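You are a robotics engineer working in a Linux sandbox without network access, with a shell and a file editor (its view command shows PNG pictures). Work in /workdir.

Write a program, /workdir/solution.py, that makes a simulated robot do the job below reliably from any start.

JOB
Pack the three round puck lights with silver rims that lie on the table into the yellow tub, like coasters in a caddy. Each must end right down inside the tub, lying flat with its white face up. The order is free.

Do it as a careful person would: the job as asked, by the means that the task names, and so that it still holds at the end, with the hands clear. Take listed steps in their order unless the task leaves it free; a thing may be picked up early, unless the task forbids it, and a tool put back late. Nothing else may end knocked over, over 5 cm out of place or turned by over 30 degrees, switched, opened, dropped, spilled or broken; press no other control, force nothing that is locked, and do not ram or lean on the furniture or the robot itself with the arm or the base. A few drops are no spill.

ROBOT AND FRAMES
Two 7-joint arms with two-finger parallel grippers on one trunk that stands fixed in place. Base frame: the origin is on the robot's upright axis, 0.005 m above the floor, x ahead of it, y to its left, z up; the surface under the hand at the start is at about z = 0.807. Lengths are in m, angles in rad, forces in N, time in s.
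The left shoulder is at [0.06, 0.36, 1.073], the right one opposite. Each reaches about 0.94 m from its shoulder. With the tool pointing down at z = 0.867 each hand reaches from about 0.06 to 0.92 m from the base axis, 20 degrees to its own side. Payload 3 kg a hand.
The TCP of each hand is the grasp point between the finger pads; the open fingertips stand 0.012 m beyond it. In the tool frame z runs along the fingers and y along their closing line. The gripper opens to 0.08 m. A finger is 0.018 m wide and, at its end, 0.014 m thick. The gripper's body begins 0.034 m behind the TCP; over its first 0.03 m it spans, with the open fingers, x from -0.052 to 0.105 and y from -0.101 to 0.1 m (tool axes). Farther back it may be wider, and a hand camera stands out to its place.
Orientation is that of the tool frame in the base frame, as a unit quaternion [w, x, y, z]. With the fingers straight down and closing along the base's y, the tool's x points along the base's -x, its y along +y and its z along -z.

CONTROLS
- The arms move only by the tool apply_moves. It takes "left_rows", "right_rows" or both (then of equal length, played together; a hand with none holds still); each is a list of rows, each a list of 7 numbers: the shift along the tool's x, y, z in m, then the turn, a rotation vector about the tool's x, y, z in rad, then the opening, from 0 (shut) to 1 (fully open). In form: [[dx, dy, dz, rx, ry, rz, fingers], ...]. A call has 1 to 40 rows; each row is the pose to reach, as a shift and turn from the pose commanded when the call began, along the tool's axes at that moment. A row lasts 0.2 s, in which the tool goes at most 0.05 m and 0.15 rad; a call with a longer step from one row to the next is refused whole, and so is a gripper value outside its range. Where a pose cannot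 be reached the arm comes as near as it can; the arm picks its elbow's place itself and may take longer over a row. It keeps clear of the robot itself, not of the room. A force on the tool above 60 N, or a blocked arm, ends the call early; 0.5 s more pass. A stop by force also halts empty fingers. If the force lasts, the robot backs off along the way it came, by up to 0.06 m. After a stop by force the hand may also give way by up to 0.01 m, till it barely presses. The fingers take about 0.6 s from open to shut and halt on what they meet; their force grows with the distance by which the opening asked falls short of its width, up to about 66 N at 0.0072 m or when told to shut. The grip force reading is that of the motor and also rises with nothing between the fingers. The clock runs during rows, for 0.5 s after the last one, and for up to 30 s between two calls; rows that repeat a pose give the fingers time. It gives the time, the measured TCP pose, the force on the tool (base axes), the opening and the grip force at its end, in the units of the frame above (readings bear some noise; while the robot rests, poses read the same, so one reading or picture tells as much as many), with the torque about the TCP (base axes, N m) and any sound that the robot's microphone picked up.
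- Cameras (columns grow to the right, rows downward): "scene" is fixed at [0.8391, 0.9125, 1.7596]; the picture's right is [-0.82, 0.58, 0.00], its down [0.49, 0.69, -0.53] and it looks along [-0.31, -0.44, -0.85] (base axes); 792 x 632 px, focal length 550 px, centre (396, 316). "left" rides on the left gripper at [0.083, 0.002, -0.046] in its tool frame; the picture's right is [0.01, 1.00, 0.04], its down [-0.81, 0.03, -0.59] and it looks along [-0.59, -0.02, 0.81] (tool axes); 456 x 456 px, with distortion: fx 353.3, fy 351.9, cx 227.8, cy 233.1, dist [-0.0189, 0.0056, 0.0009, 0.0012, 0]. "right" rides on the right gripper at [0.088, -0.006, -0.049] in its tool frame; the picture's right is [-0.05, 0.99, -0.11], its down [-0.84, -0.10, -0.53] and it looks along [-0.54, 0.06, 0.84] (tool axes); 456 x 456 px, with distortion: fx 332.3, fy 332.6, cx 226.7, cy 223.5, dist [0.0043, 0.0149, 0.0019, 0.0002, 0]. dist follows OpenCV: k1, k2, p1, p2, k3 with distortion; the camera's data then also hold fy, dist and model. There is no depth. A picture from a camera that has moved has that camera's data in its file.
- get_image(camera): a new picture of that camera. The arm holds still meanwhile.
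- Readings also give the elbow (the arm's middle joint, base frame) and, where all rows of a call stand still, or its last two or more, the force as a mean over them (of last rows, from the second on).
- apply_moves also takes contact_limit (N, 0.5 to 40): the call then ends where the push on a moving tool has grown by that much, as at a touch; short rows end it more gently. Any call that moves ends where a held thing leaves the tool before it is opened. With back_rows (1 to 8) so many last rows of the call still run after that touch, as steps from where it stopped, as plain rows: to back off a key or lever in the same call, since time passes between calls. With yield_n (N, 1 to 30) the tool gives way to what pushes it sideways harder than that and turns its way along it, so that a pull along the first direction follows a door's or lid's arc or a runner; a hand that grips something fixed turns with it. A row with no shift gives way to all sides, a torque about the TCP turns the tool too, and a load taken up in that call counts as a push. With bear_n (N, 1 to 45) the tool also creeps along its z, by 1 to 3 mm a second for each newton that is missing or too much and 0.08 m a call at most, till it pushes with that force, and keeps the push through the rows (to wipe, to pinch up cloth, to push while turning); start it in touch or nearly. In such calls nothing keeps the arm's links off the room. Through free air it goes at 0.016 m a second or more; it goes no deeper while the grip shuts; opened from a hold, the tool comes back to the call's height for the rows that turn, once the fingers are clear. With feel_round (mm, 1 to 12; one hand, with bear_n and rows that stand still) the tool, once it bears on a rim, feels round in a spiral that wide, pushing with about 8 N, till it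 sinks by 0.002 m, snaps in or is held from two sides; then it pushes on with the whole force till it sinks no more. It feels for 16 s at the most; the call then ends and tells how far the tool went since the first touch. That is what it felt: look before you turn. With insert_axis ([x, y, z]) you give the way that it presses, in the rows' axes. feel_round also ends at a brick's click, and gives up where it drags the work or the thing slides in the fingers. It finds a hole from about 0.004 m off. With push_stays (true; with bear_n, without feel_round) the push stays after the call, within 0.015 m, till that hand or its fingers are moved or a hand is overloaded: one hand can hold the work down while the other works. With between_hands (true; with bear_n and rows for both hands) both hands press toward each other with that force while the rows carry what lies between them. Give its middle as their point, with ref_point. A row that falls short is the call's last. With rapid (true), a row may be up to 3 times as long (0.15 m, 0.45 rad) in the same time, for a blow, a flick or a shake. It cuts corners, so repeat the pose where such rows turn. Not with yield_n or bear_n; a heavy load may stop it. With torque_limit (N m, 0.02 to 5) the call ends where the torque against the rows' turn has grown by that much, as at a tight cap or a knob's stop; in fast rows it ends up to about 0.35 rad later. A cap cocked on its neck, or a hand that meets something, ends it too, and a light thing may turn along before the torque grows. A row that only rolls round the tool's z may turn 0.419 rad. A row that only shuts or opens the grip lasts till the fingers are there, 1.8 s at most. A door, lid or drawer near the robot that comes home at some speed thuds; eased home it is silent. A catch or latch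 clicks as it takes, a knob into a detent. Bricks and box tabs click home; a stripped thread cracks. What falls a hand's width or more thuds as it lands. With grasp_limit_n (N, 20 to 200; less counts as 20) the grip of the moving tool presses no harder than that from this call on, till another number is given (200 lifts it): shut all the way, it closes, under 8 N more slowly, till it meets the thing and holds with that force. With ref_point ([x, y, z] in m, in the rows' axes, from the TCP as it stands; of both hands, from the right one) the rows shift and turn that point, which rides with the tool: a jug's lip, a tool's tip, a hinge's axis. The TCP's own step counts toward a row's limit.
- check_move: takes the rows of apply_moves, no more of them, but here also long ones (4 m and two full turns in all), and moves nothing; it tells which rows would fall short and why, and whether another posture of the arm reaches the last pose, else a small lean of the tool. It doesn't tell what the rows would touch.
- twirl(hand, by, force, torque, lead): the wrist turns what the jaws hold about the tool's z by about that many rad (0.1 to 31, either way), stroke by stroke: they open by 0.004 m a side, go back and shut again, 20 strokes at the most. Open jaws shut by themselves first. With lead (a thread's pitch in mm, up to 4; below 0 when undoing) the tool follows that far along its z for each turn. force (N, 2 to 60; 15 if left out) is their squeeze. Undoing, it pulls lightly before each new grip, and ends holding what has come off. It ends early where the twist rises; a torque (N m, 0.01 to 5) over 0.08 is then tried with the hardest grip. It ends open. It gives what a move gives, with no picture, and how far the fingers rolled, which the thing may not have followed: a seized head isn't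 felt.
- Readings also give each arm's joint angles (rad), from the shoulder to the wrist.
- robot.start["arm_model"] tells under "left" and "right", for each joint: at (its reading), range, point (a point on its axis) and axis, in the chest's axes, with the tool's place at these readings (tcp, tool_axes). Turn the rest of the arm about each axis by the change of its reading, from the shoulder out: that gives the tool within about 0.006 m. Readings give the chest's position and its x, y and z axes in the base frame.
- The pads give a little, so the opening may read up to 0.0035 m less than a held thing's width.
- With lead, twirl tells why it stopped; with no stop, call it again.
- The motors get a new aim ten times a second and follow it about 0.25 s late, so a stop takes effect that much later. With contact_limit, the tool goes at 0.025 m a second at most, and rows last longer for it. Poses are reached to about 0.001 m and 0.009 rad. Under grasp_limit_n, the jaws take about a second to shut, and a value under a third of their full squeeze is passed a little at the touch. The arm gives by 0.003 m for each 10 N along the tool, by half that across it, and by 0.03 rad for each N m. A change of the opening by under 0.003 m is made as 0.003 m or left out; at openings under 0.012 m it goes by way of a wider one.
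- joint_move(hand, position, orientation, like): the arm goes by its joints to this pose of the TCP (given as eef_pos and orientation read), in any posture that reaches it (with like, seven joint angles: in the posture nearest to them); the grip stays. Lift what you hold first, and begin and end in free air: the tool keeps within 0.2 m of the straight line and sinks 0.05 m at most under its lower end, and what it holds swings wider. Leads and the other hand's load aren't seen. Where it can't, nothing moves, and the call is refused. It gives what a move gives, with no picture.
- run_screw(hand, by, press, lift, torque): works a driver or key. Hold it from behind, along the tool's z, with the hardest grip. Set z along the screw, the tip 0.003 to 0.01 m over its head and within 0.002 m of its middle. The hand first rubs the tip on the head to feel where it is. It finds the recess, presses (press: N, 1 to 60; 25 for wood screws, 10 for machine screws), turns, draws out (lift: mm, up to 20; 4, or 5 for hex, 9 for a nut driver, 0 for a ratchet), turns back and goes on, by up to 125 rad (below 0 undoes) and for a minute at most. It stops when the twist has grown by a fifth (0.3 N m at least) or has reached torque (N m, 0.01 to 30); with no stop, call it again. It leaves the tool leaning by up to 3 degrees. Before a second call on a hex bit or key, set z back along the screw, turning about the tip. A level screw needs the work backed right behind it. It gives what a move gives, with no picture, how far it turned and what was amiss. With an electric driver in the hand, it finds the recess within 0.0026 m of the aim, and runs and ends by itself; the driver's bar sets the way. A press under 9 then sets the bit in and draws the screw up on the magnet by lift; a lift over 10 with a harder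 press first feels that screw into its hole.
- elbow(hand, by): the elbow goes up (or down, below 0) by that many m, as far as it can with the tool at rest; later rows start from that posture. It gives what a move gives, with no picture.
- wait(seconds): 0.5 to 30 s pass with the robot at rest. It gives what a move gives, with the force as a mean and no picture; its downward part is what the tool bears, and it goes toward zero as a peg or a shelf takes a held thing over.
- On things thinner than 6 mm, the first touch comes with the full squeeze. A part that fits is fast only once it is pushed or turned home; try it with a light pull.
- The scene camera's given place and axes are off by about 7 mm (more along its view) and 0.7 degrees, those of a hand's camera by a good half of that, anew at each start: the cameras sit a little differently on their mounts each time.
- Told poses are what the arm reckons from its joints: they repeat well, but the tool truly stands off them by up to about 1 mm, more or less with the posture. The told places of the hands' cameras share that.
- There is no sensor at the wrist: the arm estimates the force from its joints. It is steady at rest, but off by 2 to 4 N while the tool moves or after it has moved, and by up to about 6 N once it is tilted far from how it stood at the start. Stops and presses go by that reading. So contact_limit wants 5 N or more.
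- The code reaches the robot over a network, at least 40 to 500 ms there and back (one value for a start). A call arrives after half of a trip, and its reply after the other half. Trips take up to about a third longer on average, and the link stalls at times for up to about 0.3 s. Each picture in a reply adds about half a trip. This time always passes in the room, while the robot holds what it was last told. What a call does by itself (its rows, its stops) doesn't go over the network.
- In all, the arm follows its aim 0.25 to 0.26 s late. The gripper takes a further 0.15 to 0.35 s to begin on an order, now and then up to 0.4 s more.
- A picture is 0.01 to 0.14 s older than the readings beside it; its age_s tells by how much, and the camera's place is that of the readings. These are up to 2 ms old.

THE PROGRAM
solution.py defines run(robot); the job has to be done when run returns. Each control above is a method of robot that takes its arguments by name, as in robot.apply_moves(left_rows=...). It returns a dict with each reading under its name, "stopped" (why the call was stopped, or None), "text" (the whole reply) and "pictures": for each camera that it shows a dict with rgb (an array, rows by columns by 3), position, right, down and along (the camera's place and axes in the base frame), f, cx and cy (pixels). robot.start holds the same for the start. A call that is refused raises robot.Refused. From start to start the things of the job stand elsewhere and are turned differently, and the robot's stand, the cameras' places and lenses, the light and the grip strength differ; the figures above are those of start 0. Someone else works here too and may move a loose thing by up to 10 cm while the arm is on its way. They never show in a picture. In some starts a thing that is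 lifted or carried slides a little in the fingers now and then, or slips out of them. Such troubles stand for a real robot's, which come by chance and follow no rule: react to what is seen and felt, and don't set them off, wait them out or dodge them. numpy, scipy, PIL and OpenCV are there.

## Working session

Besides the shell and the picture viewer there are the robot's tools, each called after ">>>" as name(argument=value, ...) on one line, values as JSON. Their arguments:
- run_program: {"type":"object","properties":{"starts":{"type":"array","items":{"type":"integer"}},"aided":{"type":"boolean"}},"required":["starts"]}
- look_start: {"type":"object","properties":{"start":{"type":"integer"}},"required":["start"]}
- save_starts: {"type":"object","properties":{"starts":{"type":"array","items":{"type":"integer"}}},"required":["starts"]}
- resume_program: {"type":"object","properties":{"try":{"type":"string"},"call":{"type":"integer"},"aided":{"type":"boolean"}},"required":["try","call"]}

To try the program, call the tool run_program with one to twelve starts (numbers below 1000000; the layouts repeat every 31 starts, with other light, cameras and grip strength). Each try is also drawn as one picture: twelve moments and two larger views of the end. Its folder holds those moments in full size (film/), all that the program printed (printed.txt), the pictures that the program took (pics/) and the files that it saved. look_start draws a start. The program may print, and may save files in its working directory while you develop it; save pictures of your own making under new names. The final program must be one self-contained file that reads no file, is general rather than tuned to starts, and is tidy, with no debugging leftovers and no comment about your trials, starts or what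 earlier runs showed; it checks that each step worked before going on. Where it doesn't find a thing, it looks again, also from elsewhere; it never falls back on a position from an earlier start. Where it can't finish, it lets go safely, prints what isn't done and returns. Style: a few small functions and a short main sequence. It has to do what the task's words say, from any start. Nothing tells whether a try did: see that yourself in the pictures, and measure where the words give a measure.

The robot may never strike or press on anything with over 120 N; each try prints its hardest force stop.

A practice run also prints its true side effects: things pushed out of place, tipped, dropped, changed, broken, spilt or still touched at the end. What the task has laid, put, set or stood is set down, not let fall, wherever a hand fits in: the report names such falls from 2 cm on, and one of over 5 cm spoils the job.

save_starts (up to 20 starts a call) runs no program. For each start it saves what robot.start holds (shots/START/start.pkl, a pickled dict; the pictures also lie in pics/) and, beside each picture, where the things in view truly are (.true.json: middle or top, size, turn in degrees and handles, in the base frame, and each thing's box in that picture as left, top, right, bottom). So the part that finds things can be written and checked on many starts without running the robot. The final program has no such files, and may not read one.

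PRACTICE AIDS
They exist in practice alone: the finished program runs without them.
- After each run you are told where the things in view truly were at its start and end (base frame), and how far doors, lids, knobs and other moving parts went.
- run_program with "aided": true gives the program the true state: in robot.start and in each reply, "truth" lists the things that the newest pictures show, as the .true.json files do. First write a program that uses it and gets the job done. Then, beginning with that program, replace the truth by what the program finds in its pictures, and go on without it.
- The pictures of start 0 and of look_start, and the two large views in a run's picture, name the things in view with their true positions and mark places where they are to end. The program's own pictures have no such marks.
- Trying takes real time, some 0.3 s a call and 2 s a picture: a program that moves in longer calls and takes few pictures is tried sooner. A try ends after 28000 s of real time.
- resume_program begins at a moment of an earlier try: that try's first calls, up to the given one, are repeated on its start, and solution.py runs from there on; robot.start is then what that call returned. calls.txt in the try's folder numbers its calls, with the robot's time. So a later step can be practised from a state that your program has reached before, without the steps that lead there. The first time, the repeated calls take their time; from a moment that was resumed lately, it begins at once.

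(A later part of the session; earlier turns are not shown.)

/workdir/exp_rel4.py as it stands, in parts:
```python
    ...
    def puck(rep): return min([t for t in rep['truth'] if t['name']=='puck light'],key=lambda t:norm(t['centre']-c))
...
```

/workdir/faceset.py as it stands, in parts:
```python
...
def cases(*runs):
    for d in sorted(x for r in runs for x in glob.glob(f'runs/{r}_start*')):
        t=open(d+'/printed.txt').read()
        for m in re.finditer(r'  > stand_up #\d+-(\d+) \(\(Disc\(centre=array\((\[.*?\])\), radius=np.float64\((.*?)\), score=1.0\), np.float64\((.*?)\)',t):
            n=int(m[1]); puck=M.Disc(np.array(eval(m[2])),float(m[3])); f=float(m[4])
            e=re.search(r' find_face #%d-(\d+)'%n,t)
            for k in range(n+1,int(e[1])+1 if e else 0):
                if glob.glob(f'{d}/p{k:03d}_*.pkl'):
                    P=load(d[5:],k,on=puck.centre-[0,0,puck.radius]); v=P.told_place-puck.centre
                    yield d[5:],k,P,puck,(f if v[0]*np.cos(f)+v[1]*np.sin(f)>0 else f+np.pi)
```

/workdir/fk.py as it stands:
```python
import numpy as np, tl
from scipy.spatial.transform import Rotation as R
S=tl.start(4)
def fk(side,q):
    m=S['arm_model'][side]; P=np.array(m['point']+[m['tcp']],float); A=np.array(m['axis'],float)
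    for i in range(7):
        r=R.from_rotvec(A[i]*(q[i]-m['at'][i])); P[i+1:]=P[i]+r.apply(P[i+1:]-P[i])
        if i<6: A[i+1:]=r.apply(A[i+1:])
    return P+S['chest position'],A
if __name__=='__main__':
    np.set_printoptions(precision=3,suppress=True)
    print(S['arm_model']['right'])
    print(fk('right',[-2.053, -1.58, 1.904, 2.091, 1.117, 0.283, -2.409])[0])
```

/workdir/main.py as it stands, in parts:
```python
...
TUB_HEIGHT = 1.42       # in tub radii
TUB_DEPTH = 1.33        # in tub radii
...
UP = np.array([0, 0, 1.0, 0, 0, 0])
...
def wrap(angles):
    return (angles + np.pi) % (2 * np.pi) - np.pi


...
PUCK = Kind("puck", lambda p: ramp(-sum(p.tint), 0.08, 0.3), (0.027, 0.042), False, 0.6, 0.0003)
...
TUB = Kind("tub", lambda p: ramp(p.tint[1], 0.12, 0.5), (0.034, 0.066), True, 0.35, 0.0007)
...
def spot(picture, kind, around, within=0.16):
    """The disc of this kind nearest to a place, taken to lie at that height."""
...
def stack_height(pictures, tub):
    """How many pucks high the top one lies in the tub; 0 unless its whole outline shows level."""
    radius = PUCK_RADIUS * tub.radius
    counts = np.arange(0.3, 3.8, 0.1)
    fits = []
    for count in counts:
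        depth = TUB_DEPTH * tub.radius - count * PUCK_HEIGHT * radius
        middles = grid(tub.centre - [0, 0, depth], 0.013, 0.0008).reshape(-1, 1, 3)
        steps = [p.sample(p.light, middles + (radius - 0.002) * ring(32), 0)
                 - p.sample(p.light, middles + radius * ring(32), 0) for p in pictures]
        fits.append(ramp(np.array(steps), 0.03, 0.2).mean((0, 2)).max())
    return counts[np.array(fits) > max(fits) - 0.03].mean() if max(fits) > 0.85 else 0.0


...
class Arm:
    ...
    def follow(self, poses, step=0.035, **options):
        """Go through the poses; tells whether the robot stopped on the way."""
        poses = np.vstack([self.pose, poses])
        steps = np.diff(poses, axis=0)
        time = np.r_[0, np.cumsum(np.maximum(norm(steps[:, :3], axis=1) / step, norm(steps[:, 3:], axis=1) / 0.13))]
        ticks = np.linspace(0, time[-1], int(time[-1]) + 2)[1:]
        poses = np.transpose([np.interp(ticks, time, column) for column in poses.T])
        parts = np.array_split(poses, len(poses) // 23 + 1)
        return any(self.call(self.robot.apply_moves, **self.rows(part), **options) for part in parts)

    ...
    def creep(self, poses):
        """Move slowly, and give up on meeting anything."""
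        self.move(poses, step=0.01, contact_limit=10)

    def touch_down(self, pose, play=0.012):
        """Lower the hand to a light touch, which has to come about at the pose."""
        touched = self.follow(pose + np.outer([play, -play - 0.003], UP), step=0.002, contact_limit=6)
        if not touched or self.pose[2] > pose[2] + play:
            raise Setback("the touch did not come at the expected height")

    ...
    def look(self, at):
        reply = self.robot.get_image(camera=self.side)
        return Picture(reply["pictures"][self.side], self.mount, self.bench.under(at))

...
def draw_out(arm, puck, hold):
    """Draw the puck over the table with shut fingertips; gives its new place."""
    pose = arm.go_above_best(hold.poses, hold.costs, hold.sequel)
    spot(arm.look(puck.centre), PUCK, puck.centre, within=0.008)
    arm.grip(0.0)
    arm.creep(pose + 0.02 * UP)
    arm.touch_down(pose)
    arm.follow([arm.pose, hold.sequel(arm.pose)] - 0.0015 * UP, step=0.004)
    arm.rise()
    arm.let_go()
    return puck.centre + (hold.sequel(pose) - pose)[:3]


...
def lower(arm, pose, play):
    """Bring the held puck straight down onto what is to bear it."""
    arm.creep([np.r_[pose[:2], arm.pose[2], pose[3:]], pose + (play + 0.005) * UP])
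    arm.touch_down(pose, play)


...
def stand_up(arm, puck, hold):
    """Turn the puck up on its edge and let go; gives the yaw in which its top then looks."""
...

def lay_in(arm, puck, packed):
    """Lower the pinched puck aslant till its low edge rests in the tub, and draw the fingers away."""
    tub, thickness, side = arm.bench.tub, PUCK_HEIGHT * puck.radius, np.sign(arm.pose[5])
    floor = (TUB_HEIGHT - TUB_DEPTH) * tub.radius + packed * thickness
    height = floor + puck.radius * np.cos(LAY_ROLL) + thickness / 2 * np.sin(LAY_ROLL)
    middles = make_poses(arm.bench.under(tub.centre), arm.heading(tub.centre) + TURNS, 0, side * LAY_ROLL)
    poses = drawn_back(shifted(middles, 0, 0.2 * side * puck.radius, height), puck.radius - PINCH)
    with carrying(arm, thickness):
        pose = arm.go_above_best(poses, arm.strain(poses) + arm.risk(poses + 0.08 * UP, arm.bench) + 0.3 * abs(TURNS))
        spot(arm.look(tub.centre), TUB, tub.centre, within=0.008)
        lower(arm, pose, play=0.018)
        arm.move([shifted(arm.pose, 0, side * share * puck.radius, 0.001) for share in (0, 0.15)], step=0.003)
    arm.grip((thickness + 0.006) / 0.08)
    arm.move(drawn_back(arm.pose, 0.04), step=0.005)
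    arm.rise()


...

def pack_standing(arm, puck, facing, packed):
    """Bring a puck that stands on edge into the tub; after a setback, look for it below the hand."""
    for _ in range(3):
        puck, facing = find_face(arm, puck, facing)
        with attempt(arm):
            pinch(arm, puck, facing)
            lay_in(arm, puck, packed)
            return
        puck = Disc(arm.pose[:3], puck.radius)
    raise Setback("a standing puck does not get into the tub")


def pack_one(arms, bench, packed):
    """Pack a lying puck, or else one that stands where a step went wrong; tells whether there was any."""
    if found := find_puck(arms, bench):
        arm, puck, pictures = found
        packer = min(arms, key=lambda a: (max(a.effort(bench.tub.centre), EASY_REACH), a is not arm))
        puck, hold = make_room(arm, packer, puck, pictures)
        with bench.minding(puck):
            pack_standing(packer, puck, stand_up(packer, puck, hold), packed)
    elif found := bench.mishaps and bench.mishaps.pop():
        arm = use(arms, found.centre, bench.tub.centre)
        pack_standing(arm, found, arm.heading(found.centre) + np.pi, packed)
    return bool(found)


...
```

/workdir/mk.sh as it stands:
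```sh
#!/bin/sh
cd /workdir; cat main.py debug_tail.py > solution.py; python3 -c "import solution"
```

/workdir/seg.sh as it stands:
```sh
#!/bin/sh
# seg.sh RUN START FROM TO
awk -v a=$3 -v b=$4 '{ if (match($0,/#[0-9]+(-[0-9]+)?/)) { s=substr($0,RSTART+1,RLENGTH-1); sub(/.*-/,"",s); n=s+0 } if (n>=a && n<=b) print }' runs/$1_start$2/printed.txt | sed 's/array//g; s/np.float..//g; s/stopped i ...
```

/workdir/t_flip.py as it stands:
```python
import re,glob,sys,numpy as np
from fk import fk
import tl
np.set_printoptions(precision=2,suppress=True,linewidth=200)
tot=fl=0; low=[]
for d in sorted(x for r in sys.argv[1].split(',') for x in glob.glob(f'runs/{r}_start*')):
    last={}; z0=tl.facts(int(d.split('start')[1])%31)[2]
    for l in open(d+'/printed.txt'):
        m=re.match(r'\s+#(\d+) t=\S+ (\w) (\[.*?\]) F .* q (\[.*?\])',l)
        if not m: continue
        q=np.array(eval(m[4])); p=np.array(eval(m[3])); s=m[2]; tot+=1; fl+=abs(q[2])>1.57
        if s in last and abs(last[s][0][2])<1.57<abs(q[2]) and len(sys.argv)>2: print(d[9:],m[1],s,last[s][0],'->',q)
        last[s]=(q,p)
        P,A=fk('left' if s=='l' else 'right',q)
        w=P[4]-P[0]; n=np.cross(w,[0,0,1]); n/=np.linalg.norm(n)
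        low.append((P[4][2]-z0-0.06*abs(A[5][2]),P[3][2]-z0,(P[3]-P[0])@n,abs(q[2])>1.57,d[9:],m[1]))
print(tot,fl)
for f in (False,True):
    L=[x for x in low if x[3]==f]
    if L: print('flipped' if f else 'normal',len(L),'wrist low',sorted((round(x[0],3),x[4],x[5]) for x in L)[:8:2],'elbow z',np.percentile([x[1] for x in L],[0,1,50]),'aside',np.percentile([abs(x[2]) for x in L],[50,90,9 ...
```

```bash
cd /workdir && for a in "14 200 222" "21 326 347"; do echo "--- $a"; W=150 ./seg.sh 030 $a 's/ F \[[^]]*\] op [0-9.]*//' | grep -v "spot" | sed 's/ | P.*//; s/force on the tool changed.*/touch/'; done
```

```text
--- 14 200 222
 > triangulate #200-200 ('puck', ([0.34 , 0.7405, 0.9426]), 0.0355, 'cost 1.0', ([-0.0026, -0.0008, 0.001 , -0.0028, -0.006 , -0.0002]))
 #202 t=291.0 l [0.2591, 0.624, 1.2722] q [-0.637, -0.7, -0.182, 2.182, -0.117, 1.648, 0.152] 
 #205 t=293.6 l [0.2626, 0.7027, 1.1996] q [-0.515, -0.565, -0.405, 2.241, -0.215, 1.431, -0.422] 
 #207 t=295.3 l [0.2626, 0.7022, 1.1998] q [-0.712, -0.531, -0.255, 2.244, -0.129, 1.415, -0.504] 
 #209 t=298.2 l [0.3338, 0.6553, 1.2001] q [-0.845, -0.494, 0.019, 2.234, 0.003, 1.403, 0.637] 
 stands left left [inf inf inf inf inf inf inf inf inf inf inf inf inf 0.6 1.9 inf inf inf]
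 #212 t=302.4 l [0.3407, 0.7405, 1.0455] q [-1.25, -0.127, 0.45, 2.278, -0.408, 1.152, 2.073] 
 #213 t=305.9 l [0.3406, 0.7397, 0.9792] q [-2.251, -0.157, 1.436, 2.354, -0.34, 0.97, 2.072] 
 #215 t=307.7 l [0.34, 0.7408, 0.9646] q [-2.416, -0.188, 1.595, 2.367, -0.312, 0.925, 2.059] 
 #216 t=311.1 l [0.3401, 0.7411, 0.9443] q [-2.47, -0.501, 1.651, 2.388, 0.084, 0.843, 1.782] row 13 touch
 #217 t=312.1 l [0.3396, 0.7404, 0.9473] q [-2.45, -0.524, 1.63, 2.389, 0.113, 0.852, 1.756] 
 #218 t=314.4 l [0.3398, 0.7403, 0.9473] q [-2.45, -0.524, 1.63, 2.389, 0.113, 0.852, 1.758] 
 > pick #210-218 (([0.3398, 0.7403, 0.9473, 2.6819, 0.4535, 0.0005]), 'table 0.9291')
 #219 t=318.1 l [0.3292, 0.7452, 0.9777] q [-2.073, 0.143, 0.771, 2.37, 1.061, 1.265, 0.709] 
 #220 t=320.8 l [0.3294, 0.7454, 0.9642] q [-2.129, 0.188, 0.834, 2.379, 1.052, 1.215, 0.698] row 9 touch
 #221 t=322.1 l [0.3294, 0.7454, 0.9642] q [-2.129, 0.188, 0.834, 2.379, 1.052, 1.215, 0.698] 
 #222 t=325.7 l [0.3294, 0.7452, 0.984] q [-2.136, 0.126, 0.833, 2.377, 1.072, 1.271, 0.719] 
--- 21 326 347
 #326 t=482.8 r [0.2877, -0.2392, 1.1651] q [0.307, -1.0, 0.119, 2.627, 0.103, 1.51, -0.127] 
 #329 t=485.0 r [0.3276, -0.1734, 1.094] q [0.183, -0.78, 0.367, 2.662, 0.271, 1.243, 0.394] 
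 #331 t=486.5 r [0.3276, -0.1735, 1.0944] q [0.284, -0.761, 0.281, 2.667, 0.206, 1.225, 0.449] 
 #333 t=489.2 r [0.3672, -0.2421, 1.0947] q [0.435, -0.724, -0.061, 2.665, -0.042, 1.199, -0.609] 
 stands right right [2.7 2.4 inf inf inf 1.8 inf inf inf 2.4 2.3 2.1 inf inf 2. 2.5 inf inf]
 #336 t=494.3 r [0.4079, -0.1754, 0.9378] q [-0.463, -0.426, 1.147, 2.697, -0.108, 0.703, 1.799] 
 #337 t=497.6 r [0.4078, -0.1749, 0.8723] q [-0.899, -0.422, 1.618, 2.712, -0.052, 0.51, 1.831] 
 #339 t=499.2 r [0.4081, -0.1733, 0.8579] q [-0.995, -0.459, 1.735, 2.705, 0.035, 0.476, 1.778] 
 #340 t=502.4 r [0.408, -0.1737, 0.8375] q [-1.098, -0.511, 1.869, 2.705, 0.136, 0.41, 1.733] row 13 touch
 #341 t=503.3 r [0.4081, -0.1742, 0.8411] q [-1.079, -0.51, 1.847, 2.705, 0.127, 0.424, 1.728] 
 #342 t=505.3 r [0.408, -0.1742, 0.841] q [-1.079, -0.51, 1.848, 2.705, 0.129, 0.422, 1.728] 
 > pick #334-342 (([ 0.408 , -0.1742, 0.841 , -1.0751, 0.4559, -0.0006]), 'table 0.8223')
 #343 t=508.8 r [0.4135, -0.1852, 0.8649] q [-0.915, 0.506, 0.962, 2.485, 0.689, 1.025, 0.597] 
 #344 t=511.3 r [0.414, -0.1857, 0.8531] q [-0.887, 0.545, 0.929, 2.475, 0.67, 1.002, 0.599] row 9 touch
 #345 t=512.8 r [0.4139, -0.1857, 0.8531] q [-0.887, 0.545, 0.929, 2.475, 0.67, 1.002, 0.599] 
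 #346 t=515.9 r [0.4139, -0.1855, 0.8714] q [-0.92, 0.485, 0.967, 2.484, 0.7, 1.047, 0.606] 
 #347 t=518.8 r [0.414, -0.1851, 0.887] q [-0.949, 0.429, 1.004, 2.491, 0.728, 1.089, 0.609] 
```

```bash
cd /workdir && python3 - <<'E'
s=open('main.py').read()
def rep(a,b,n=1):
    global s
    assert s.count(a)==n,(s.count(a),a)
    s=s.replace(a,b)
rep('''        parts = np.array_split(poses, len(poses) // 23 + 1)
''','''        most = 40 if norm(steps[:, 3:], axis=1).sum() < 3 else 23  # a call cannot turn beyond half a turn
        parts = np.array_split(poses, (len(poses) - 1) // most + 1)
''')
rep("step=0.002, contact_limit=6)","step=0.0014, contact_limit=6)")
rep('''    spot(arm.look(puck.centre), PUCK, puck.centre, within=0.008)
    arm.creep(pose + 0.02 * UP)
    arm.touch_down(pose)
    table''','''    spot(arm.look(puck.centre), PUCK, puck.centre, within=0.015)
    arm.creep(pose + 0.02 * UP)
    arm.touch_down(pose)
    table''')
rep("spot(arm.look(tub.centre), TUB, tub.centre, within=0.008)","spot(arm.look(tub.centre), replace(TUB, least_score=0.25), tub.centre, within=0.01)")
rep("if max(fits) > 0.85 else","if max(fits) > 0.78 else")
rep("def lay_in(arm, puck, packed):","def lay_in(arm, puck):")
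rep('''    floor = (TUB_HEIGHT - TUB_DEPTH) * tub.radius + packed * thickness
    height = floor +''','''    stack = (TUB_HEIGHT - TUB_DEPTH) * tub.radius + 1.15 * thickness  # give or take a puck
    height = stack +''')
rep("lower(arm, pose, play=0.018)","lower(arm, pose, play=0.022)")
rep("def pack_standing(arm, puck, facing, packed):","def pack_standing(arm, puck, facing):")
rep("lay_in(arm, puck, packed)","lay_in(arm, puck)")
rep("pack_one(arms, bench, packed)","pack_one(arms, bench)",2)
rep("stand_up(packer, puck, hold), packed)","stand_up(packer, puck, hold))")
rep("+ np.pi, packed)","+ np.pi)")
open('main.py','w').write(s)
E
./mk.sh
```

```text
(no output)
```

>>> run_program(starts=[23,24,25,26,27,28,29,30], aided=true)

```text
start 23: the program ran to its end; ended at 1290 s after 864 calls; force stops 0; side effects: none; picture: runs/031_start23/film.png
truly, at the start (base frame, m): puck light middle [0.424, -0.071, 0.945], turned 84.0 degrees; spare pot top [0.263, 0.183, 0.942], turned 109.0 degrees; puck light middle [0.394, 0.299, 0.945], turned 32.0 degrees; puck light middle [0.613, 0.662, 0.945], turned 27.0 degrees; puck lights drawer middle [0.776, 0.106, 1.222], slid to 0.0279 (shut 0.0, open 0.153); cabinet knob middle [0.531, 0.511, 0.953], turned -104.0 degrees; cabinet knob middle [0.563, 0.361, 0.953], turned -96.0 degrees; bar pull middle [0.546, 0.088, 0.943], turned -32.0 degrees; cabinet knob middle [0.58, 0.488, 0.953], turned -109.0 degrees; switches drawer middle [0.803, 0.108, 1.138], slid to 0.0 (shut 0.0, open 0.153); cabinet knob middle [0.603, 0.433, 0.953], turned -55.0 degrees; bar pull middle [0.763, 0.318, 1.207], turned -84.0 degrees; long pulls drawer middle [0.758, 0.317, 1.222], slid to 0.0279 (shut 0.0,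 open 0.153); yellow tub middle [0.263, 0.183, 0.973], turned 109.0 degrees; bar pull middle [0.665, 0.139, 0.943], turned -87.0 degrees; cabinet knob middle [0.587, 0.59, 0.953], turned -47.0 degrees
truly, at the end (base frame, m): puck light middle [0.263, 0.178, 0.974], turned 82.0 degrees; puck light middle [0.25, 0.181, 0.961], turned 43.0 degrees; sixteenth concealed hinge arm middle [0.257, 0.815, 0.948], turned to -0.0 degrees (shut 0.0, open 95.0); twelfth concealed hinge arm middle [0.342, 0.822, 0.948], turned to -0.0 degrees (shut 0.0, open 95.0); cabinet knob middle [0.531, 0.511, 0.953], turned -104.0 degrees; concealed hinge middle [0.258, 0.873, 0.946], turned -92.0 degrees; eighth concealed hinge arm middle [0.418, 0.829, 0.948], turned to -0.0 degrees (shut 0.0, open 95.0); concealed hinge middle [0.338, 0.88, 0.946], turned -86.0 degrees
truly, parts that move: puck lights drawer slides from 0 (shut) to 153 (open) mm: 27.9 at the start, 27.9 to 27.9 on the way, 27.9 at the end; switches drawer slides from 0 (shut) to 153 (open) mm: 0 at the start, 0 to 0 on the way, 0 at the end; long pulls drawer slides from 0 (shut) to 153 (open) mm: 27.9 at the start, 27.9 to 27.9 on the way, 27.9 at the end; blue parts cabinet ninth drawer slides from 0 (shut) to 153 (open) mm: 0 at the start, 0 to 0 on the way, 0 at the end; corner blocks drawer slides from 0 (shut) to 153 (open) mm: 0 at the start, 0 to 0 on the way, 0 at the end; eighth concealed hinge arm turns from 0 (shut) to 95 (open) degrees: -0 at the start, -0 to -0 on the way, -0 at the end; sixteenth concealed hinge arm turns from 0 (shut) to 95 (open) degrees: -0 at the start, -0 to -0 on the way, -0 at the end; twelfth concealed hinge arm turns from 0 (shut) to 95 (open) degrees: -0 at the start, -0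 to -0 on the way, -0 at the end

start 24: the program ran to its end; ended at 2858 s after 4963 calls; force stops 1, the hardest at 69 N; side effects: none; picture: runs/031_start24/film.png
truly, at the start (base frame, m): puck light middle [0.435, -0.019, 0.818], turned 59.0 degrees; puck light middle [0.627, 0.163, 0.818], turned -121.0 degrees; puck light middle [0.828, 0.358, 0.818], turned 129.0 degrees; bar pull middle [0.573, -0.16, 0.817], turned -81.0 degrees; puck lights drawer middle [0.75, -0.316, 1.06], slid to 0.0264 (shut 0.0, open 0.134); bar pull middle [0.483, -0.09, 0.817], turned -129.0 degrees; switches drawer middle [0.75, -0.316, 0.986], slid to 0.0259 (shut 0.0, open 0.134); yellow tub middle [0.5, 0.079, 0.846], turned -78.0 degrees; cabinet knob middle [0.702, 0.033, 0.824], turned -127.0 degrees; corner blocks drawer middle [0.871, -0.175, 0.986], slid to 0.0251 (shut 0.0, open 0.134); long pulls drawer middle [0.89, -0.192, 1.06], slid to 0.0 (shut 0.0, open 0.134); cabinet knob middle [0.656, 0.085, 0.824], turned -165.0 degrees; blue parts cabinet ninth drawer middle [0.77, -0.333, 0.913], slid to 0.0 (shut 0.0, open 0.134); driver bits drawer middle [0.89, -0.192, 0.913], slid to 0.0 (shut 0.0, open 0.134); cabinet knob middle [0.762, 0.102, 0.824], turned -149.0 degrees; black sticks drawer middle [0.87, -0.175, 0.839], slid to 0.0255 (shut 0.0, open 0.134)
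truly, at the end (base frame, m): puck light middle [0.386, -0.168, 0.845], turned 101.0 degrees; puck light middle [0.5, 0.081, 0.835], turned 99.0 degrees; foam packing block middle [0.429, -0.362, 0.831]; bar pull middle [0.483, -0.09, 0.817], turned -129.0 degrees; bar pull middle [0.573, -0.16, 0.817], turned -81.0 degrees; switches drawer middle [0.75, -0.316, 0.986], slid to 0.0259 (shut 0.0, open 0.134); yellow tub middle [0.498, 0.078, 0.846], turned -77.0 degrees; puck lights drawer middle [0.75, -0.316, 1.06], slid to 0.0264 (shut 0.0, open 0.134)
truly, parts that move: puck lights drawer slides from 0 (shut) to 134 (open) mm: 26.4 at the start, 26.4 to 26.4 on the way, 26.4 at the end; switches drawer slides from 0 (shut) to 134 (open) mm: 25.9 at the start, 25.9 to 25.9 on the way, 25.9 at the end; corner blocks drawer slides from 0 (shut) to 134 (open) mm: 25.1 at the start, 25.1 to 25.1 on the way, 25.1 at the end; long pulls drawer slides from 0 (shut) to 134 (open) mm: 0 at the start, 0 to 0 on the way, 0 at the end; blue parts cabinet ninth drawer slides from 0 (shut) to 134 (open) mm: 0 at the start, 0 to 0 on the way, 0 at the end; driver bits drawer slides from 0 (shut) to 134 (open) mm: 0 at the start, 0 to 0 on the way, 0 at the end; black sticks drawer slides from 0 (shut) to 134 (open) mm: 25.5 at the start, 25.5 to 25.5 on the way, 25.5 at the end; label printer power button slides from 0 (shut) to 2 (open) mm: -0 at the start, -0 to -0 on the way, -0 at the end

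start 25: the program ran to its end; ended at 764 s after 473 calls; force stops 0; side effects: none; picture: runs/031_start25/film.png
truly, at the start (base frame, m): puck light middle [0.384, -0.297, 0.847], turned 18.0 degrees; spare pot top [0.508, -0.047, 0.845], turned -82.0 degrees; puck light middle [0.762, 0.115, 0.847], turned -86.0 degrees; puck light middle [0.933, 0.234, 0.847], turned -141.0 degrees; puck lights drawer middle [0.767, -0.419, 1.096], slid to -0.0 (shut 0.0, open 0.138); switches drawer middle [0.767, -0.419, 1.02], slid to 0.0 (shut 0.0, open 0.138); spare light switch middle [0.77, -0.421, 1.014], turned -138.0 degrees; long pulls drawer middle [0.908, -0.291, 1.096], slid to 0.0 (shut 0.0, open 0.138); bar pull middle [0.617, -0.229, 0.845], turned -150.0 degrees; corner block middle [0.881, -0.321, 1.011], turned -136.0 degrees; blue parts cabinet ninth drawer middle [0.767, -0.419, 0.944], slid to 0.0 (shut 0.0, open 0.138); yellow tub middle [0.508, -0.047, 0.874], turned -82.0 degrees; corner blocks drawer middle [0.908, -0.291, 1.02], slid to 0.0 (shut 0.0, open 0.138); bar pull middle [0.682, -0.338, 0.845], turned -141.0 degrees; corner block middle [0.941, -0.269, 1.011], turned -140.0 degrees; cabinet knob middle [0.802, -0.133, 0.853], turned 169.0 degrees
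truly, at the end (base frame, m): puck light middle [0.503, -0.057, 0.863], turned 34.0 degrees; spare pot top [0.502, -0.054, 0.845], turned -82.0 degrees; puck light middle [0.504, -0.05, 0.851], turned -81.0 degrees; puck light middle [0.499, -0.059, 0.875], turned 151.0 degrees; foam packing block middle [0.415, -0.401, 0.86]
truly, parts that move: puck lights drawer slides from 0 (shut) to 138 (open) mm: -0 at the start, -0 to -0 on the way, -0 at the end; switches drawer slides from 0 (shut) to 138 (open) mm: 0 at the start, 0 to 0 on the way, 0 at the end; long pulls drawer slides from 0 (shut) to 138 (open) mm: 0 at the start, 0 to 0 on the way, 0 at the end; blue parts cabinet ninth drawer slides from 0 (shut) to 138 (open) mm: 0 at the start, 0 to 0 on the way, 0 at the end; corner blocks drawer slides from 0 (shut) to 138 (open) mm: 0 at the start, 0 to 0 on the way, 0 at the end; blue parts cabinet twelfth drawer slides from 0 (shut) to 138 (open) mm: 0 at the start, 0 to 0 on the way, 0 at the end; sixteenth concealed hinge arm turns from 0 (shut) to 95 (open) degrees: -0 at the start, -0 to -0 on the way, -0 at the end; twelfth concealed hinge arm turns from 0 (shut) to 95 (open) degrees: -0 at the start, -0 to -0 on the way, -0 at the end

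start 26: the program ran to its end; ended at 720 s after 465 calls; force stops 0; side effects: none; picture: runs/031_start26/film.png
truly, at the start (base frame, m): puck light middle [0.301, -0.17, 0.919], turned 29.0 degrees; spare pot top [0.564, 0.174, 0.916], turned 176.0 degrees; puck light middle [0.941, 0.08, 0.919], turned 78.0 degrees; puck light middle [0.684, 0.317, 0.919], turned -44.0 degrees; spare light switch middle [0.774, -0.305, 1.101], turned -130.0 degrees; puck lights drawer middle [0.802, -0.33, 1.187], slid to 0.0 (shut 0.0, open 0.149); switches drawer middle [0.802, -0.33, 1.106], slid to -0.0 (shut 0.0, open 0.149); blue parts cabinet ninth drawer middle [0.78, -0.312, 1.024], slid to 0.0286 (shut 0.0, open 0.149); bar pull middle [0.704, -0.127, 0.918], turned -157.0 degrees; bar pull middle [0.614, -0.105, 0.918], turned -153.0 degrees; blue parts cabinet twelfth drawer middle [0.78, -0.311, 0.942], slid to 0.0297 (shut 0.0, open 0.149); bar pull middle [0.919, -0.158, 1.173], turned -128.0 degrees; long pulls drawer middle [0.914, -0.156, 1.187], slid to 0.0257 (shut 0.0, open 0.149); yellow tub middle [0.564, 0.174, 0.946], turned 176.0 degrees; corner blocks drawer middle [0.934, -0.172, 1.106], slid to 0.0 (shut 0.0, open 0.149); long driver bit middle [0.898, -0.143, 1.007], turned -130.0 degrees
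truly, at the end (base frame, m): puck light middle [0.567, 0.179, 0.948], turned 85.0 degrees; spare pot top [0.564, 0.175, 0.916], turned 177.0 degrees; puck light middle [0.564, 0.175, 0.922], turned 36.0 degrees; puck light middle [0.566, 0.176, 0.935], turned -66.0 degrees; foam packing block middle [0.424, -0.367, 0.933]
truly, parts that move: puck lights drawer slides from 0 (shut) to 149 (open) mm: 0 at the start, 0 to 0 on the way, 0 at the end; switches drawer slides from 0 (shut) to 149 (open) mm: -0 at the start, -0 to -0 on the way, -0 at the end; blue parts cabinet ninth drawer slides from 0 (shut) to 149 (open) mm: 28.6 at the start, 28.6 to 28.6 on the way, 28.6 at the end; blue parts cabinet twelfth drawer slides from 0 (shut) to 149 (open) mm: 29.7 at the start, 29.7 to 29.7 on the way, 29.7 at the end; long pulls drawer slides from 0 (shut) to 149 (open) mm: 25.7 at the start, 25.7 to 25.7 on the way, 25.7 at the end; corner blocks drawer slides from 0 (shut) to 149 (open) mm: 0 at the start, 0 to 0 on the way, 0 at the end; driver bits drawer slides from 0 (shut) to 149 (open) mm: 27.9 at the start, 27.9 to 27.9 on the way, 27.9 at the end; sixteenth concealed hinge arm turns from 0 (shut) to 95 (open) degrees: -0 at the start, -0 to -0 on the way, -0 at the end

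start 27: the program ran to its end; ended at 611 s after 354 calls; force stops 0; side effects: none; picture: runs/031_start27/film.png
truly, at the start (base frame, m): puck light middle [0.336, -0.247, 0.842], turned 30.0 degrees; spare pot top [0.646, -0.073, 0.84], turned 64.0 degrees; puck light middle [0.715, 0.166, 0.842], turned 77.0 degrees; puck light middle [0.731, 0.365, 0.842], turned 168.0 degrees; puck lights drawer middle [0.807, -0.319, 1.09], slid to 0.0 (shut 0.0, open 0.137); switches drawer middle [0.807, -0.319, 1.014], slid to -0.0 (shut 0.0, open 0.137); long pulls drawer middle [0.925, -0.171, 1.09], slid to 0.0 (shut 0.0, open 0.137); yellow tub middle [0.646, -0.073, 0.868], turned 64.0 degrees; blue parts cabinet ninth drawer middle [0.807, -0.319, 0.939], slid to 0.0 (shut 0.0, open 0.137); corner blocks drawer middle [0.925, -0.171, 1.014], slid to -0.0 (shut 0.0, open 0.137); bar pull middle [0.574, -0.23, 0.841], turned -150.0 degrees; bar pull middle [0.53, -0.118, 0.852], turned -123.0 degrees; driver bits drawer middle [0.925, -0.171, 0.939], slid to 0.0 (shut 0.0, open 0.137); cabinet knob middle [0.669, 0.016, 0.848], turned -160.0 degrees; blue parts cabinet twelfth drawer middle [0.807, -0.319, 0.864], slid to 0.0 (shut 0.0, open 0.137); cabinet knob middle [0.744, 0.008, 0.848], turned -179.0 degrees
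truly, at the end (base frame, m): puck light middle [0.644, -0.065, 0.869], turned 71.0 degrees; spare pot top [0.646, -0.072, 0.84], turned 63.0 degrees; puck light middle [0.647, -0.069, 0.845], turned 67.0 degrees; puck light middle [0.647, -0.068, 0.857], turned 153.0 degrees; foam packing block middle [0.459, -0.36, 0.855]
truly, parts that move: puck lights drawer slides from 0 (shut) to 137 (open) mm: 0 at the start, 0 to 0 on the way, 0 at the end; switches drawer slides from 0 (shut) to 137 (open) mm: -0 at the start, -0 to -0 on the way, -0 at the end; long pulls drawer slides from 0 (shut) to 137 (open) mm: 0 at the start, 0 to 0 on the way, 0 at the end; blue parts cabinet ninth drawer slides from 0 (shut) to 137 (open) mm: 0 at the start, 0 to 0 on the way, 0 at the end; corner blocks drawer slides from 0 (shut) to 137 (open) mm: -0 at the start, -0 to -0 on the way, -0 at the end; driver bits drawer slides from 0 (shut) to 137 (open) mm: 0 at the start, 0 to 0 on the way, 0 at the end; blue parts cabinet twelfth drawer slides from 0 (shut) to 137 (open) mm: 0 at the start, 0 to 0 on the way, 0 at the end; sixteenth concealed hinge arm turns from 0 (shut) to 95 (open) degrees: -0 at the start, -0 to -0 on the way, -0 at the end

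start 28: the program ran to its end; ended at 385 s after 282 calls; force stops 0; side effects: none; picture: runs/031_start28/film.png
truly, at the start (base frame, m): puck light middle [0.421, 0.109, 0.94], turned 43.0 degrees; spare pot top [0.408, 0.414, 0.938], turned -69.0 degrees; puck light middle [0.3, 0.545, 0.94], turned -23.0 degrees; puck light middle [0.454, 0.831, 0.94], turned -32.0 degrees; yellow tub middle [0.408, 0.414, 0.968], turned -69.0 degrees; bar pull middle [0.486, 0.26, 0.939], turned -112.0 degrees; cabinet knob middle [0.58, 0.539, 0.948], turned -117.0 degrees; cabinet knob middle [0.473, 0.639, 0.948], turned -63.0 degrees; foam packing block middle [0.605, -0.056, 0.955]; cabinet knob middle [0.582, 0.606, 0.948], turned -69.0 degrees; bar pull middle [0.635, 0.32, 0.939], turned -134.0 degrees; cabinet knob middle [0.478, 0.707, 0.948], turned -65.0 degrees; puck lights drawer middle [0.839, 0.232, 1.215], slid to 0.0256 (shut 0.0, open 0.152); cabinet knob middle [0.578, 0.691, 0.948], turned -106.0 degrees; long pulls drawer middle [0.829, 0.442, 1.215], slid to 0.0263 (shut 0.0, open 0.152); label printer power button middle [0.799, -0.052, 1.022], slid to -0.0 (shut 0.0, open 0.002)
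truly, at the end (base frame, m): spare pot top [0.402, 0.424, 0.937], turned -68.0 degrees; puck light middle [0.404, 0.419, 0.957], turned -31.0 degrees; puck light middle [0.4, 0.43, 0.969], turned -59.0 degrees; yellow tub middle [0.402, 0.424, 0.968], turned -68.0 degrees; cabinet knob middle [0.473, 0.639, 0.948], turned -63.0 degrees; cabinet knob middle [0.478, 0.707, 0.948], turned -65.0 degrees
truly, parts that move: puck lights drawer slides from 0 (shut) to 152 (open) mm: 25.6 at the start, 25.6 to 25.6 on the way, 25.6 at the end; long pulls drawer slides from 0 (shut) to 152 (open) mm: 26.3 at the start, 26.3 to 26.3 on the way, 26.3 at the end; label printer power button slides from 0 (shut) to 2 (open) mm: -0 at the start, -0 to -0 on the way, -0 at the end; switches drawer slides from 0 (shut) to 152 (open) mm: 26.6 at the start, 26.6 to 26.6 on the way, 26.6 at the end; corner blocks drawer slides from 0 (shut) to 152 (open) mm: 0 at the start, 0 to 0 on the way, 0 at the end; driver bits drawer slides from 0 (shut) to 152 (open) mm: 0 at the start, 0 to 0 on the way, 0 at the end; hinge plates drawer slides from 0 (shut) to 152 (open) mm: 27.1 at the start, 27.1 to 27.1 on the way, 27.1 at the end; black sticks drawer slides from 0 (shut) to 152 (open) mm: 0 at the start, 0 to 0 on the way, 0 at the end

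start 29: the program ran to its end; ended at 917 s after 570 calls; force stops 0; side effects: none; picture: runs/031_start29/film.png
truly, at the start (base frame, m): puck light middle [0.382, 0.116, 0.819], turned -96.0 degrees; spare pot top [0.499, 0.49, 0.817], turned -21.0 degrees; puck light middle [0.631, 0.456, 0.819], turned 99.0 degrees; puck light middle [0.506, 0.736, 0.819], turned -106.0 degrees; yellow tub middle [0.499, 0.49, 0.844], turned -21.0 degrees; cabinet knob middle [0.568, 0.601, 0.826], turned -92.0 degrees; foam packing block middle [0.601, -0.056, 0.832]; cabinet knob middle [0.649, 0.58, 0.826], turned -63.0 degrees; bar pull middle [0.538, 0.311, 0.818], turned -109.0 degrees; cabinet knob middle [0.636, 0.634, 0.826], turned -86.0 degrees; cabinet knob middle [0.619, 0.716, 0.826], turned -129.0 degrees; bar pull middle [0.673, 0.307, 0.818], turned -109.0 degrees; long pulls drawer middle [0.845, 0.356, 1.061], slid to 0.026 (shut 0.0, open 0.134); label printer power button middle [0.77, -0.073, 0.891], slid to -0.0 (shut 0.0, open 0.002); cabinet knob middle [0.657, 0.76, 0.826], turned -124.0 degrees; short pulls drawer middle [0.884, 0.539, 1.061], slid to 0.0 (shut 0.0, open 0.134)
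truly, at the end (base frame, m): puck light middle [0.499, 0.492, 0.845], turned 1.0 degrees; spare pot top [0.499, 0.493, 0.817], turned -21.0 degrees; puck light middle [0.497, 0.498, 0.834], turned 122.0 degrees; yellow tub middle [0.499, 0.493, 0.844], turned -21.0 degrees; cabinet knob middle [0.568, 0.601, 0.826], turned -92.0 degrees; sixteenth concealed hinge arm middle [0.483, 0.854, 0.822], turned to -0.0 degrees (shut 0.0, open 95.0)
truly, parts that move: long pulls drawer slides from 0 (shut) to 134 (open) mm: 26 at the start, 26 to 26 on the way, 26 at the end; label printer power button slides from 0 (shut) to 2 (open) mm: -0 at the start, -0 to -0 on the way, -0 at the end; short pulls drawer slides from 0 (shut) to 134 (open) mm: 0 at the start, 0 to 0 on the way, 0 at the end; sixteenth concealed hinge arm turns from 0 (shut) to 95 (open) degrees: -0 at the start, -0 to -0 on the way, -0 at the end; hinge plates drawer slides from 0 (shut) to 134 (open) mm: -0 at the start, -0 to -0 on the way, -0 at the end; boring bits drawer slides from 0 (shut) to 134 (open) mm: 25.2 at the start, 25.2 to 25.2 on the way, 25.2 at the end; eighth concealed hinge arm turns from 0 (shut) to 95 (open) degrees: -0 at the start, -0 to -0 on the way, -0 at the end; covers drawer slides from 0 (shut) to 134 (open) mm: -0 at the start, -0 to -0 on the way, -0 at the end

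start 30: the program ran to its end; ended at 496 s after 363 calls; force stops 0; side effects: none; picture: runs/031_start30/film.png
truly, at the start (base frame, m): puck light middle [0.461, -0.058, 0.918], turned -132.0 degrees; puck light middle [0.457, 0.63, 0.918], turned -33.0 degrees; puck light middle [0.42, 0.833, 0.918], turned -2.0 degrees; foam packing block middle [0.559, -0.087, 0.932]; bar pull middle [0.602, 0.139, 0.917], turned -64.0 degrees; cabinet knob middle [0.519, 0.412, 0.925], turned -48.0 degrees; label printer power button middle [0.748, -0.1, 0.998], slid to -0.0 (shut 0.0, open 0.002); bar pull middle [0.487, 0.213, 0.917], turned -89.0 degrees; spare light switch middle [0.77, 0.177, 1.1], turned -93.0 degrees; cabinet knob middle [0.534, 0.535, 0.925], turned -142.0 degrees; yellow tub middle [0.566, 0.325, 0.946], turned 83.0 degrees; cabinet knob middle [0.577, 0.47, 0.925], turned -88.0 degrees; switches drawer middle [0.808, 0.174, 1.105], slid to 0.0289 (shut 0.0, open 0.149); puck lights drawer middle [0.837, 0.173, 1.188], slid to 0.0 (shut 0.0, open 0.149); cabinet knob middle [0.581, 0.575, 0.925], turned -116.0 degrees; blue parts cabinet ninth drawer middle [0.812, 0.174, 1.023], slid to 0.0253 (shut 0.0, open 0.149)
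truly, at the end (base frame, m): puck light middle [0.567, 0.331, 0.947], turned -80.0 degrees; spare pot top [0.566, 0.324, 0.915], turned 82.0 degrees; puck light middle [0.566, 0.32, 0.922], turned -77.0 degrees; puck light middle [0.567, 0.33, 0.935], turned -25.0 degrees; cabinet knob middle [0.534, 0.535, 0.925], turned -142.0 degrees; cabinet knob middle [0.545, 0.649, 0.925], turned -127.0 degrees; cabinet knob middle [0.519, 0.412, 0.925], turned -48.0 degrees; cabinet knob middle [0.581, 0.575, 0.925], turned -116.0 degrees; cabinet knob middle [0.577, 0.47, 0.925], turned -88.0 degrees
truly, parts that move: label printer power button slides from 0 (shut) to 2 (open) mm: -0 at the start, -0 to -0 on the way, -0 at the end; switches drawer slides from 0 (shut) to 149 (open) mm: 28.9 at the start, 28.9 to 28.9 on the way, 28.9 at the end; puck lights drawer slides from 0 (shut) to 149 (open) mm: 0 at the start, 0 to 0 on the way, 0 at the end; blue parts cabinet ninth drawer slides from 0 (shut) to 149 (open) mm: 25.3 at the start, 25.3 to 25.3 on the way, 25.3 at the end; long pulls drawer slides from 0 (shut) to 149 (open) mm: 27.2 at the start, 27.2 to 27.2 on the way, 27.2 at the end; corner blocks drawer slides from 0 (shut) to 149 (open) mm: 0 at the start, 0 to 0 on the way, 0 at the end; driver bits drawer slides from 0 (shut) to 149 (open) mm: 0 at the start, 0 to 0 on the way, 0 at the end; sixteenth concealed hinge arm turns from 0 (shut) to 95 (open) degrees: -0 at the start, -0 to -0 on the way, -0 at the end
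```

```bash
cd /workdir && python3 story.py 031; python3 t_flip.py 031 | sed 's/np.float64//g'; grep -l "leant" runs/031*/printed.txt
```

```text
== 031_start23 
 #33 n=0.0 free(13,12.6) pick(0.61,0.66,y18,l30) !pass_on#68 SLIP 
 #82 n=0.0 rr st=2.0 pick(0.39,0.30,y-56,l26) face(1.00 rolled 2 err[1,-1]) !lay_in#147 <the right hand fell short> !find_face#194 <no puck stands on edge> 
 #203 n=0.0 rr st=3.1 pick(0.41,0.29,y-47,l26) face(1.00 rolled 7 err[1,-2]) !lay_in#261 SLIP !find_face#283 <no puck stands on edge> 
 #292 n=0.0 rr st=inf free(23,0.4) pick(0.36,0.31,y85,l0) passed rr st=1.8 pick(0.44,0.24,y-62,l26) face(1.00 rolled 2 err[1,0]) LAID tub[-5,-2] 
 #416 n=1.1 free(31,12.2) pick(0.61,0.66,y18,l30) passed rr st=3.3 pick(0.46,0.28,y-52,l26) face(1.00 rolled 6 err[1,-1]) !pinch#516 <the right hand fell short> face(0.87 rolled 5 err[-24,7]) !pinch#536 <the fingers missed the standing puck> face(0.93 rolled 5 err[16,-16]) !pinch#552 <the fingers missed the standing puck> <a standing puck does not get into the tub> 
 #563 n=1.1 rr st=3.6 free(27,5.6) pick(0.47,0.28,y57,l0) passed rr st=inf free(22,3.4) pick(0.42,0.18,y56,l0) passed rr st=3.2 pick(0.44,0.24,y-62,l26) face(1.00 rolled 0 err[1,0]) LAID tub[-9,-1] 
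 #761 n=2.1 rr st=0.6 pick(0.42,-0.07,y158,l26) face(1.00 rolled 2 err[1,-1]) LAID tub[-7,-2] 
 #861 n=3.0 cpu 49
== 031_start24 
 #31 n=0.0 ll st=inf free(26,2.3) pick(0.63,0.16,y-88,l0) passed ll st=1.3 pick(0.38,-0.16,y-168,l26) face(1.00 rolled 2 err[-1,-1]) LAID tub[-3,-1] 
 #150 n=1.1 ll st=3.5 pick(0.83,0.36,y-100,l26) face(0.99 rolled 2 err[0,0]) LAID tub[-2,-1] 
 #220 n=2.1 ll st=inf free(6,2.9) pick(0.44,-0.02,y-75,l0) passed ll st=2.6 pick(0.66,-0.04,y-154,l26) face(1.00 rolled 1 err[0,0]) !lay_in#316 SLIP !find_face#352 <no puck stands on edge> 
 #361 n=2.1 rr st=inf free(7,6.4) pick(0.58,-0.07,y49,l0) passed rr st=inf free(7,5.7) pick(0.36,-0.16,y33,l0) passed rr st=inf free(12,6.2) pick(0.42,-0.22,y21,l0) passed rr st=2.5 pick(0.38,-0.16,y-108,l26) !stand_up#542 SLIP 
 #556 n=2.1 ll st=2.4 pick(0.38,-0.16,y-168,l26) !stand_up#670 <the force on the tool passed its limit at 69 N (> !count_packed#704 <the left hand finds no clear pose> !find_tub#954 <the tub is not found> !find_tub#1204 <the tub is not found> !find_tub#1454 <the tub is not found> !find_tub#1669 <the tub is not found> !find_tub#1919 <the tub is not found> !find_tub#2169 <the tub is not found> !find_tub#2384 <the tub is not found> !find_tub#2634 <the tub is not found> !find_tub#2884 <the tub is not found> !find_tub#3134 <the tub is not found> !find_tub#3384 <the tub is not found> !find_tub#3599 <the tub is not found> !find_tub#3814 <the tub is not found> !find_tub#4029 <the tub is not found> !find_tub#4244 <the tub is not found> !find_tub#4494 <the tub is not found> !find_tub#4709 <the tub is not found> !find_tub#4959 <the tub is not found> Not done: 2 of 3 puck lights are seen to lie flat in the tub. cpu 58
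== 031_start25 
 #32 n=0.0 ll st=0.7 pick(0.76,0.11,y70,l26) face(1.00 rolled 3 err[-1,0]) LAID tub[-3,-4] 
 #108 n=1.0 ll st=inf free(24,2.1) pick(0.38,-0.30,y-63,l0) passed ll st=1.0 !pick#176 <no puck is seen near [ 0.36 -0.22  0.85]> 
 #189 n=1.0 ll st=inf free(29,2.9) pick(0.30,-0.20,y-67,l0) passed ll st=inf free(96,0.3) pick(0.36,-0.16,y-60,l0) passed ll st=0.1 pick(0.66,0.04,y72,l26) face(1.00 rolled 2 err[0,-1]) LAID tub[-4,-5] 
 #356 n=2.1 ll st=inf free(57,0.3) pick(0.93,0.23,y-8,l30) passed ll st=0.1 pick(0.68,0.02,y71,l26) face(1.00 rolled 13 err[0,0]) LAID tub[-6,-7] 
 #472 n=3.0 cpu 21
== 031_start26 
 #31 n=0.0 ll st=4.7 free(71,0.3) !pick#62 <no puck is seen near [0.68 0.32 0.92]> 
 #72 n=0.0 ll st=inf drawn ll st=inf drawn ll st=inf free(5,3.9) pick(0.82,0.12,y2,l10) passed ll st=inf free(111,0.3) pick(0.66,0.04,y11,l0) passed ll st=0.5 pick(0.50,-0.00,y-139,l26) face(1.00 rolled 4 err[0,0]) LAID tub[0,1] 
 #321 n=1.1 ll st=0.1 pick(0.74,0.29,y94,l26) face(1.00 rolled 1 err[0,0]) LAID tub[0,1] 
 #395 n=2.2 ll st=0.7 pick(0.30,-0.17,y4,l26) face(1.00 rolled 5 err[1,1]) LAID tub[0,1] 
 #464 n=3.1 cpu 28
== 031_start27 
 #33 n=0.0 ll st=2.4 pick(0.71,0.17,y83,l26) face(1.00 rolled 11 err[-1,0]) LAID tub[0,1] 
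 #107 n=1.0 ll st=0.7 pick(0.73,0.36,y-119,l26) face(0.99 rolled 5 err[2,0]) LAID tub[0,1] 
 #181 n=2.0 ll st=inf free(20,1.2) pick(0.33,-0.25,y-55,l0) passed ll st=0.2 pick(0.34,-0.16,y28,l26) !stand_up#254 SLIP 
 #268 n=2.0 ll st=1.7 pick(0.34,-0.16,y28,l26) face(1.00 rolled 4 err[-1,0]) LAID tub[0,1] 
 #352 n=3.0 cpu 15
== 031_start28 
 #30 n=0.0 ll st=0.1 pick(0.42,0.11,y-134,l26) face(1.00 rolled 3 err[0,0]) LAID tub[-2,5] 
 #101 n=1.1 ll st=inf free(53,1.2) pick(0.30,0.54,y17,l0) passed ll st=2.0 pick(0.36,0.62,y120,l26) face(1.00 rolled 4 err[0,0]) LAID tub[-3,4] 
 #211 n=2.0 ll st=2.1 pick(0.46,0.83,y-59,l26) face(1.00 rolled 4 err[1,0]) LAID tub[-6,10] 
 #281 n=3.1 cpu 13
== 031_start29 
 #30 n=0.0 ll st=0.7 !pick#59 <no puck is seen near [0.38 0.12 0.82]> 
 #70 n=0.0 ll st=inf free(9,3.4) pick(0.51,0.74,y40,l0) passed ll st=2.5 pick(0.46,0.78,y-63,l26) face(1.00 rolled 1 err[1,0]) LAID tub[-1,3] 
 #187 n=1.1 ll st=inf free(8,2.5) pick(0.63,0.46,y29,l0) passed ll st=inf free(6,3.7) pick(0.46,0.72,y42,l0) passed ll st=2.9 pick(0.48,0.66,y115,l26) face(1.00 rolled 7 err[-1,0]) LAID tub[-1,3] 
 #344 n=2.1 ll st=0.1 pick(0.42,0.03,y57,l26) face(1.00 rolled 8 err[0,2]) !lay_in#409 SLIP !find_face#441 <no puck stands on edge> 
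 #450 n=2.1 ll st=inf free(107,0.4) pick(0.40,-0.02,y-48,l0) passed ll st=0.1 pick(0.50,0.16,y-124,l26) face(0.97 rolled 3 err[0,-1]) LAID tub[0,3] 
 #569 n=3.1 cpu 28
== 031_start30 
 #30 n=0.0 ll st=inf free(90,1.1) pick(0.46,0.63,y34,l0) passed ll st=0.1 pick(0.40,0.56,y130,l26) face(1.00 rolled 1 err[1,-1]) LAID tub[0,-3] 
 #142 n=1.1 ll st=inf free(133,0.5) pick(0.42,0.83,y72,l0) passed ll st=1.0 pick(0.40,0.74,y-91,l26) face(1.00 rolled 7 err[1,1]) LAID tub[0,-2] 
 #254 n=2.1 ll st=inf free(46,0.4) pick(0.46,-0.06,y-36,l0) passed ll st=0.1 pick(0.44,0.06,y-138,l26) face(1.00 rolled 6 err[1,1]) LAID tub[0,-1] 
 #362 n=3.0 cpu 17
2909 70
normal 2839 wrist low [((0.107), 'start29', '523'), ((0.108), 'start25', '69'), ((0.109), 'start29', '525'), ((0.111), 'start23', '242')] elbow z [0.17 0.26 0.47] aside [0.04 0.26 0.26 0.3 ]
flipped 70 wrist low [((0.174), 'start29', '380'), ((0.175), 'start29', '385'), ((0.176), 'start29', '382'), ((0.19), 'start24', '538')] elbow z [0.24 0.25 0.44] aside [0.13 0.27 0.32 0.32]
```

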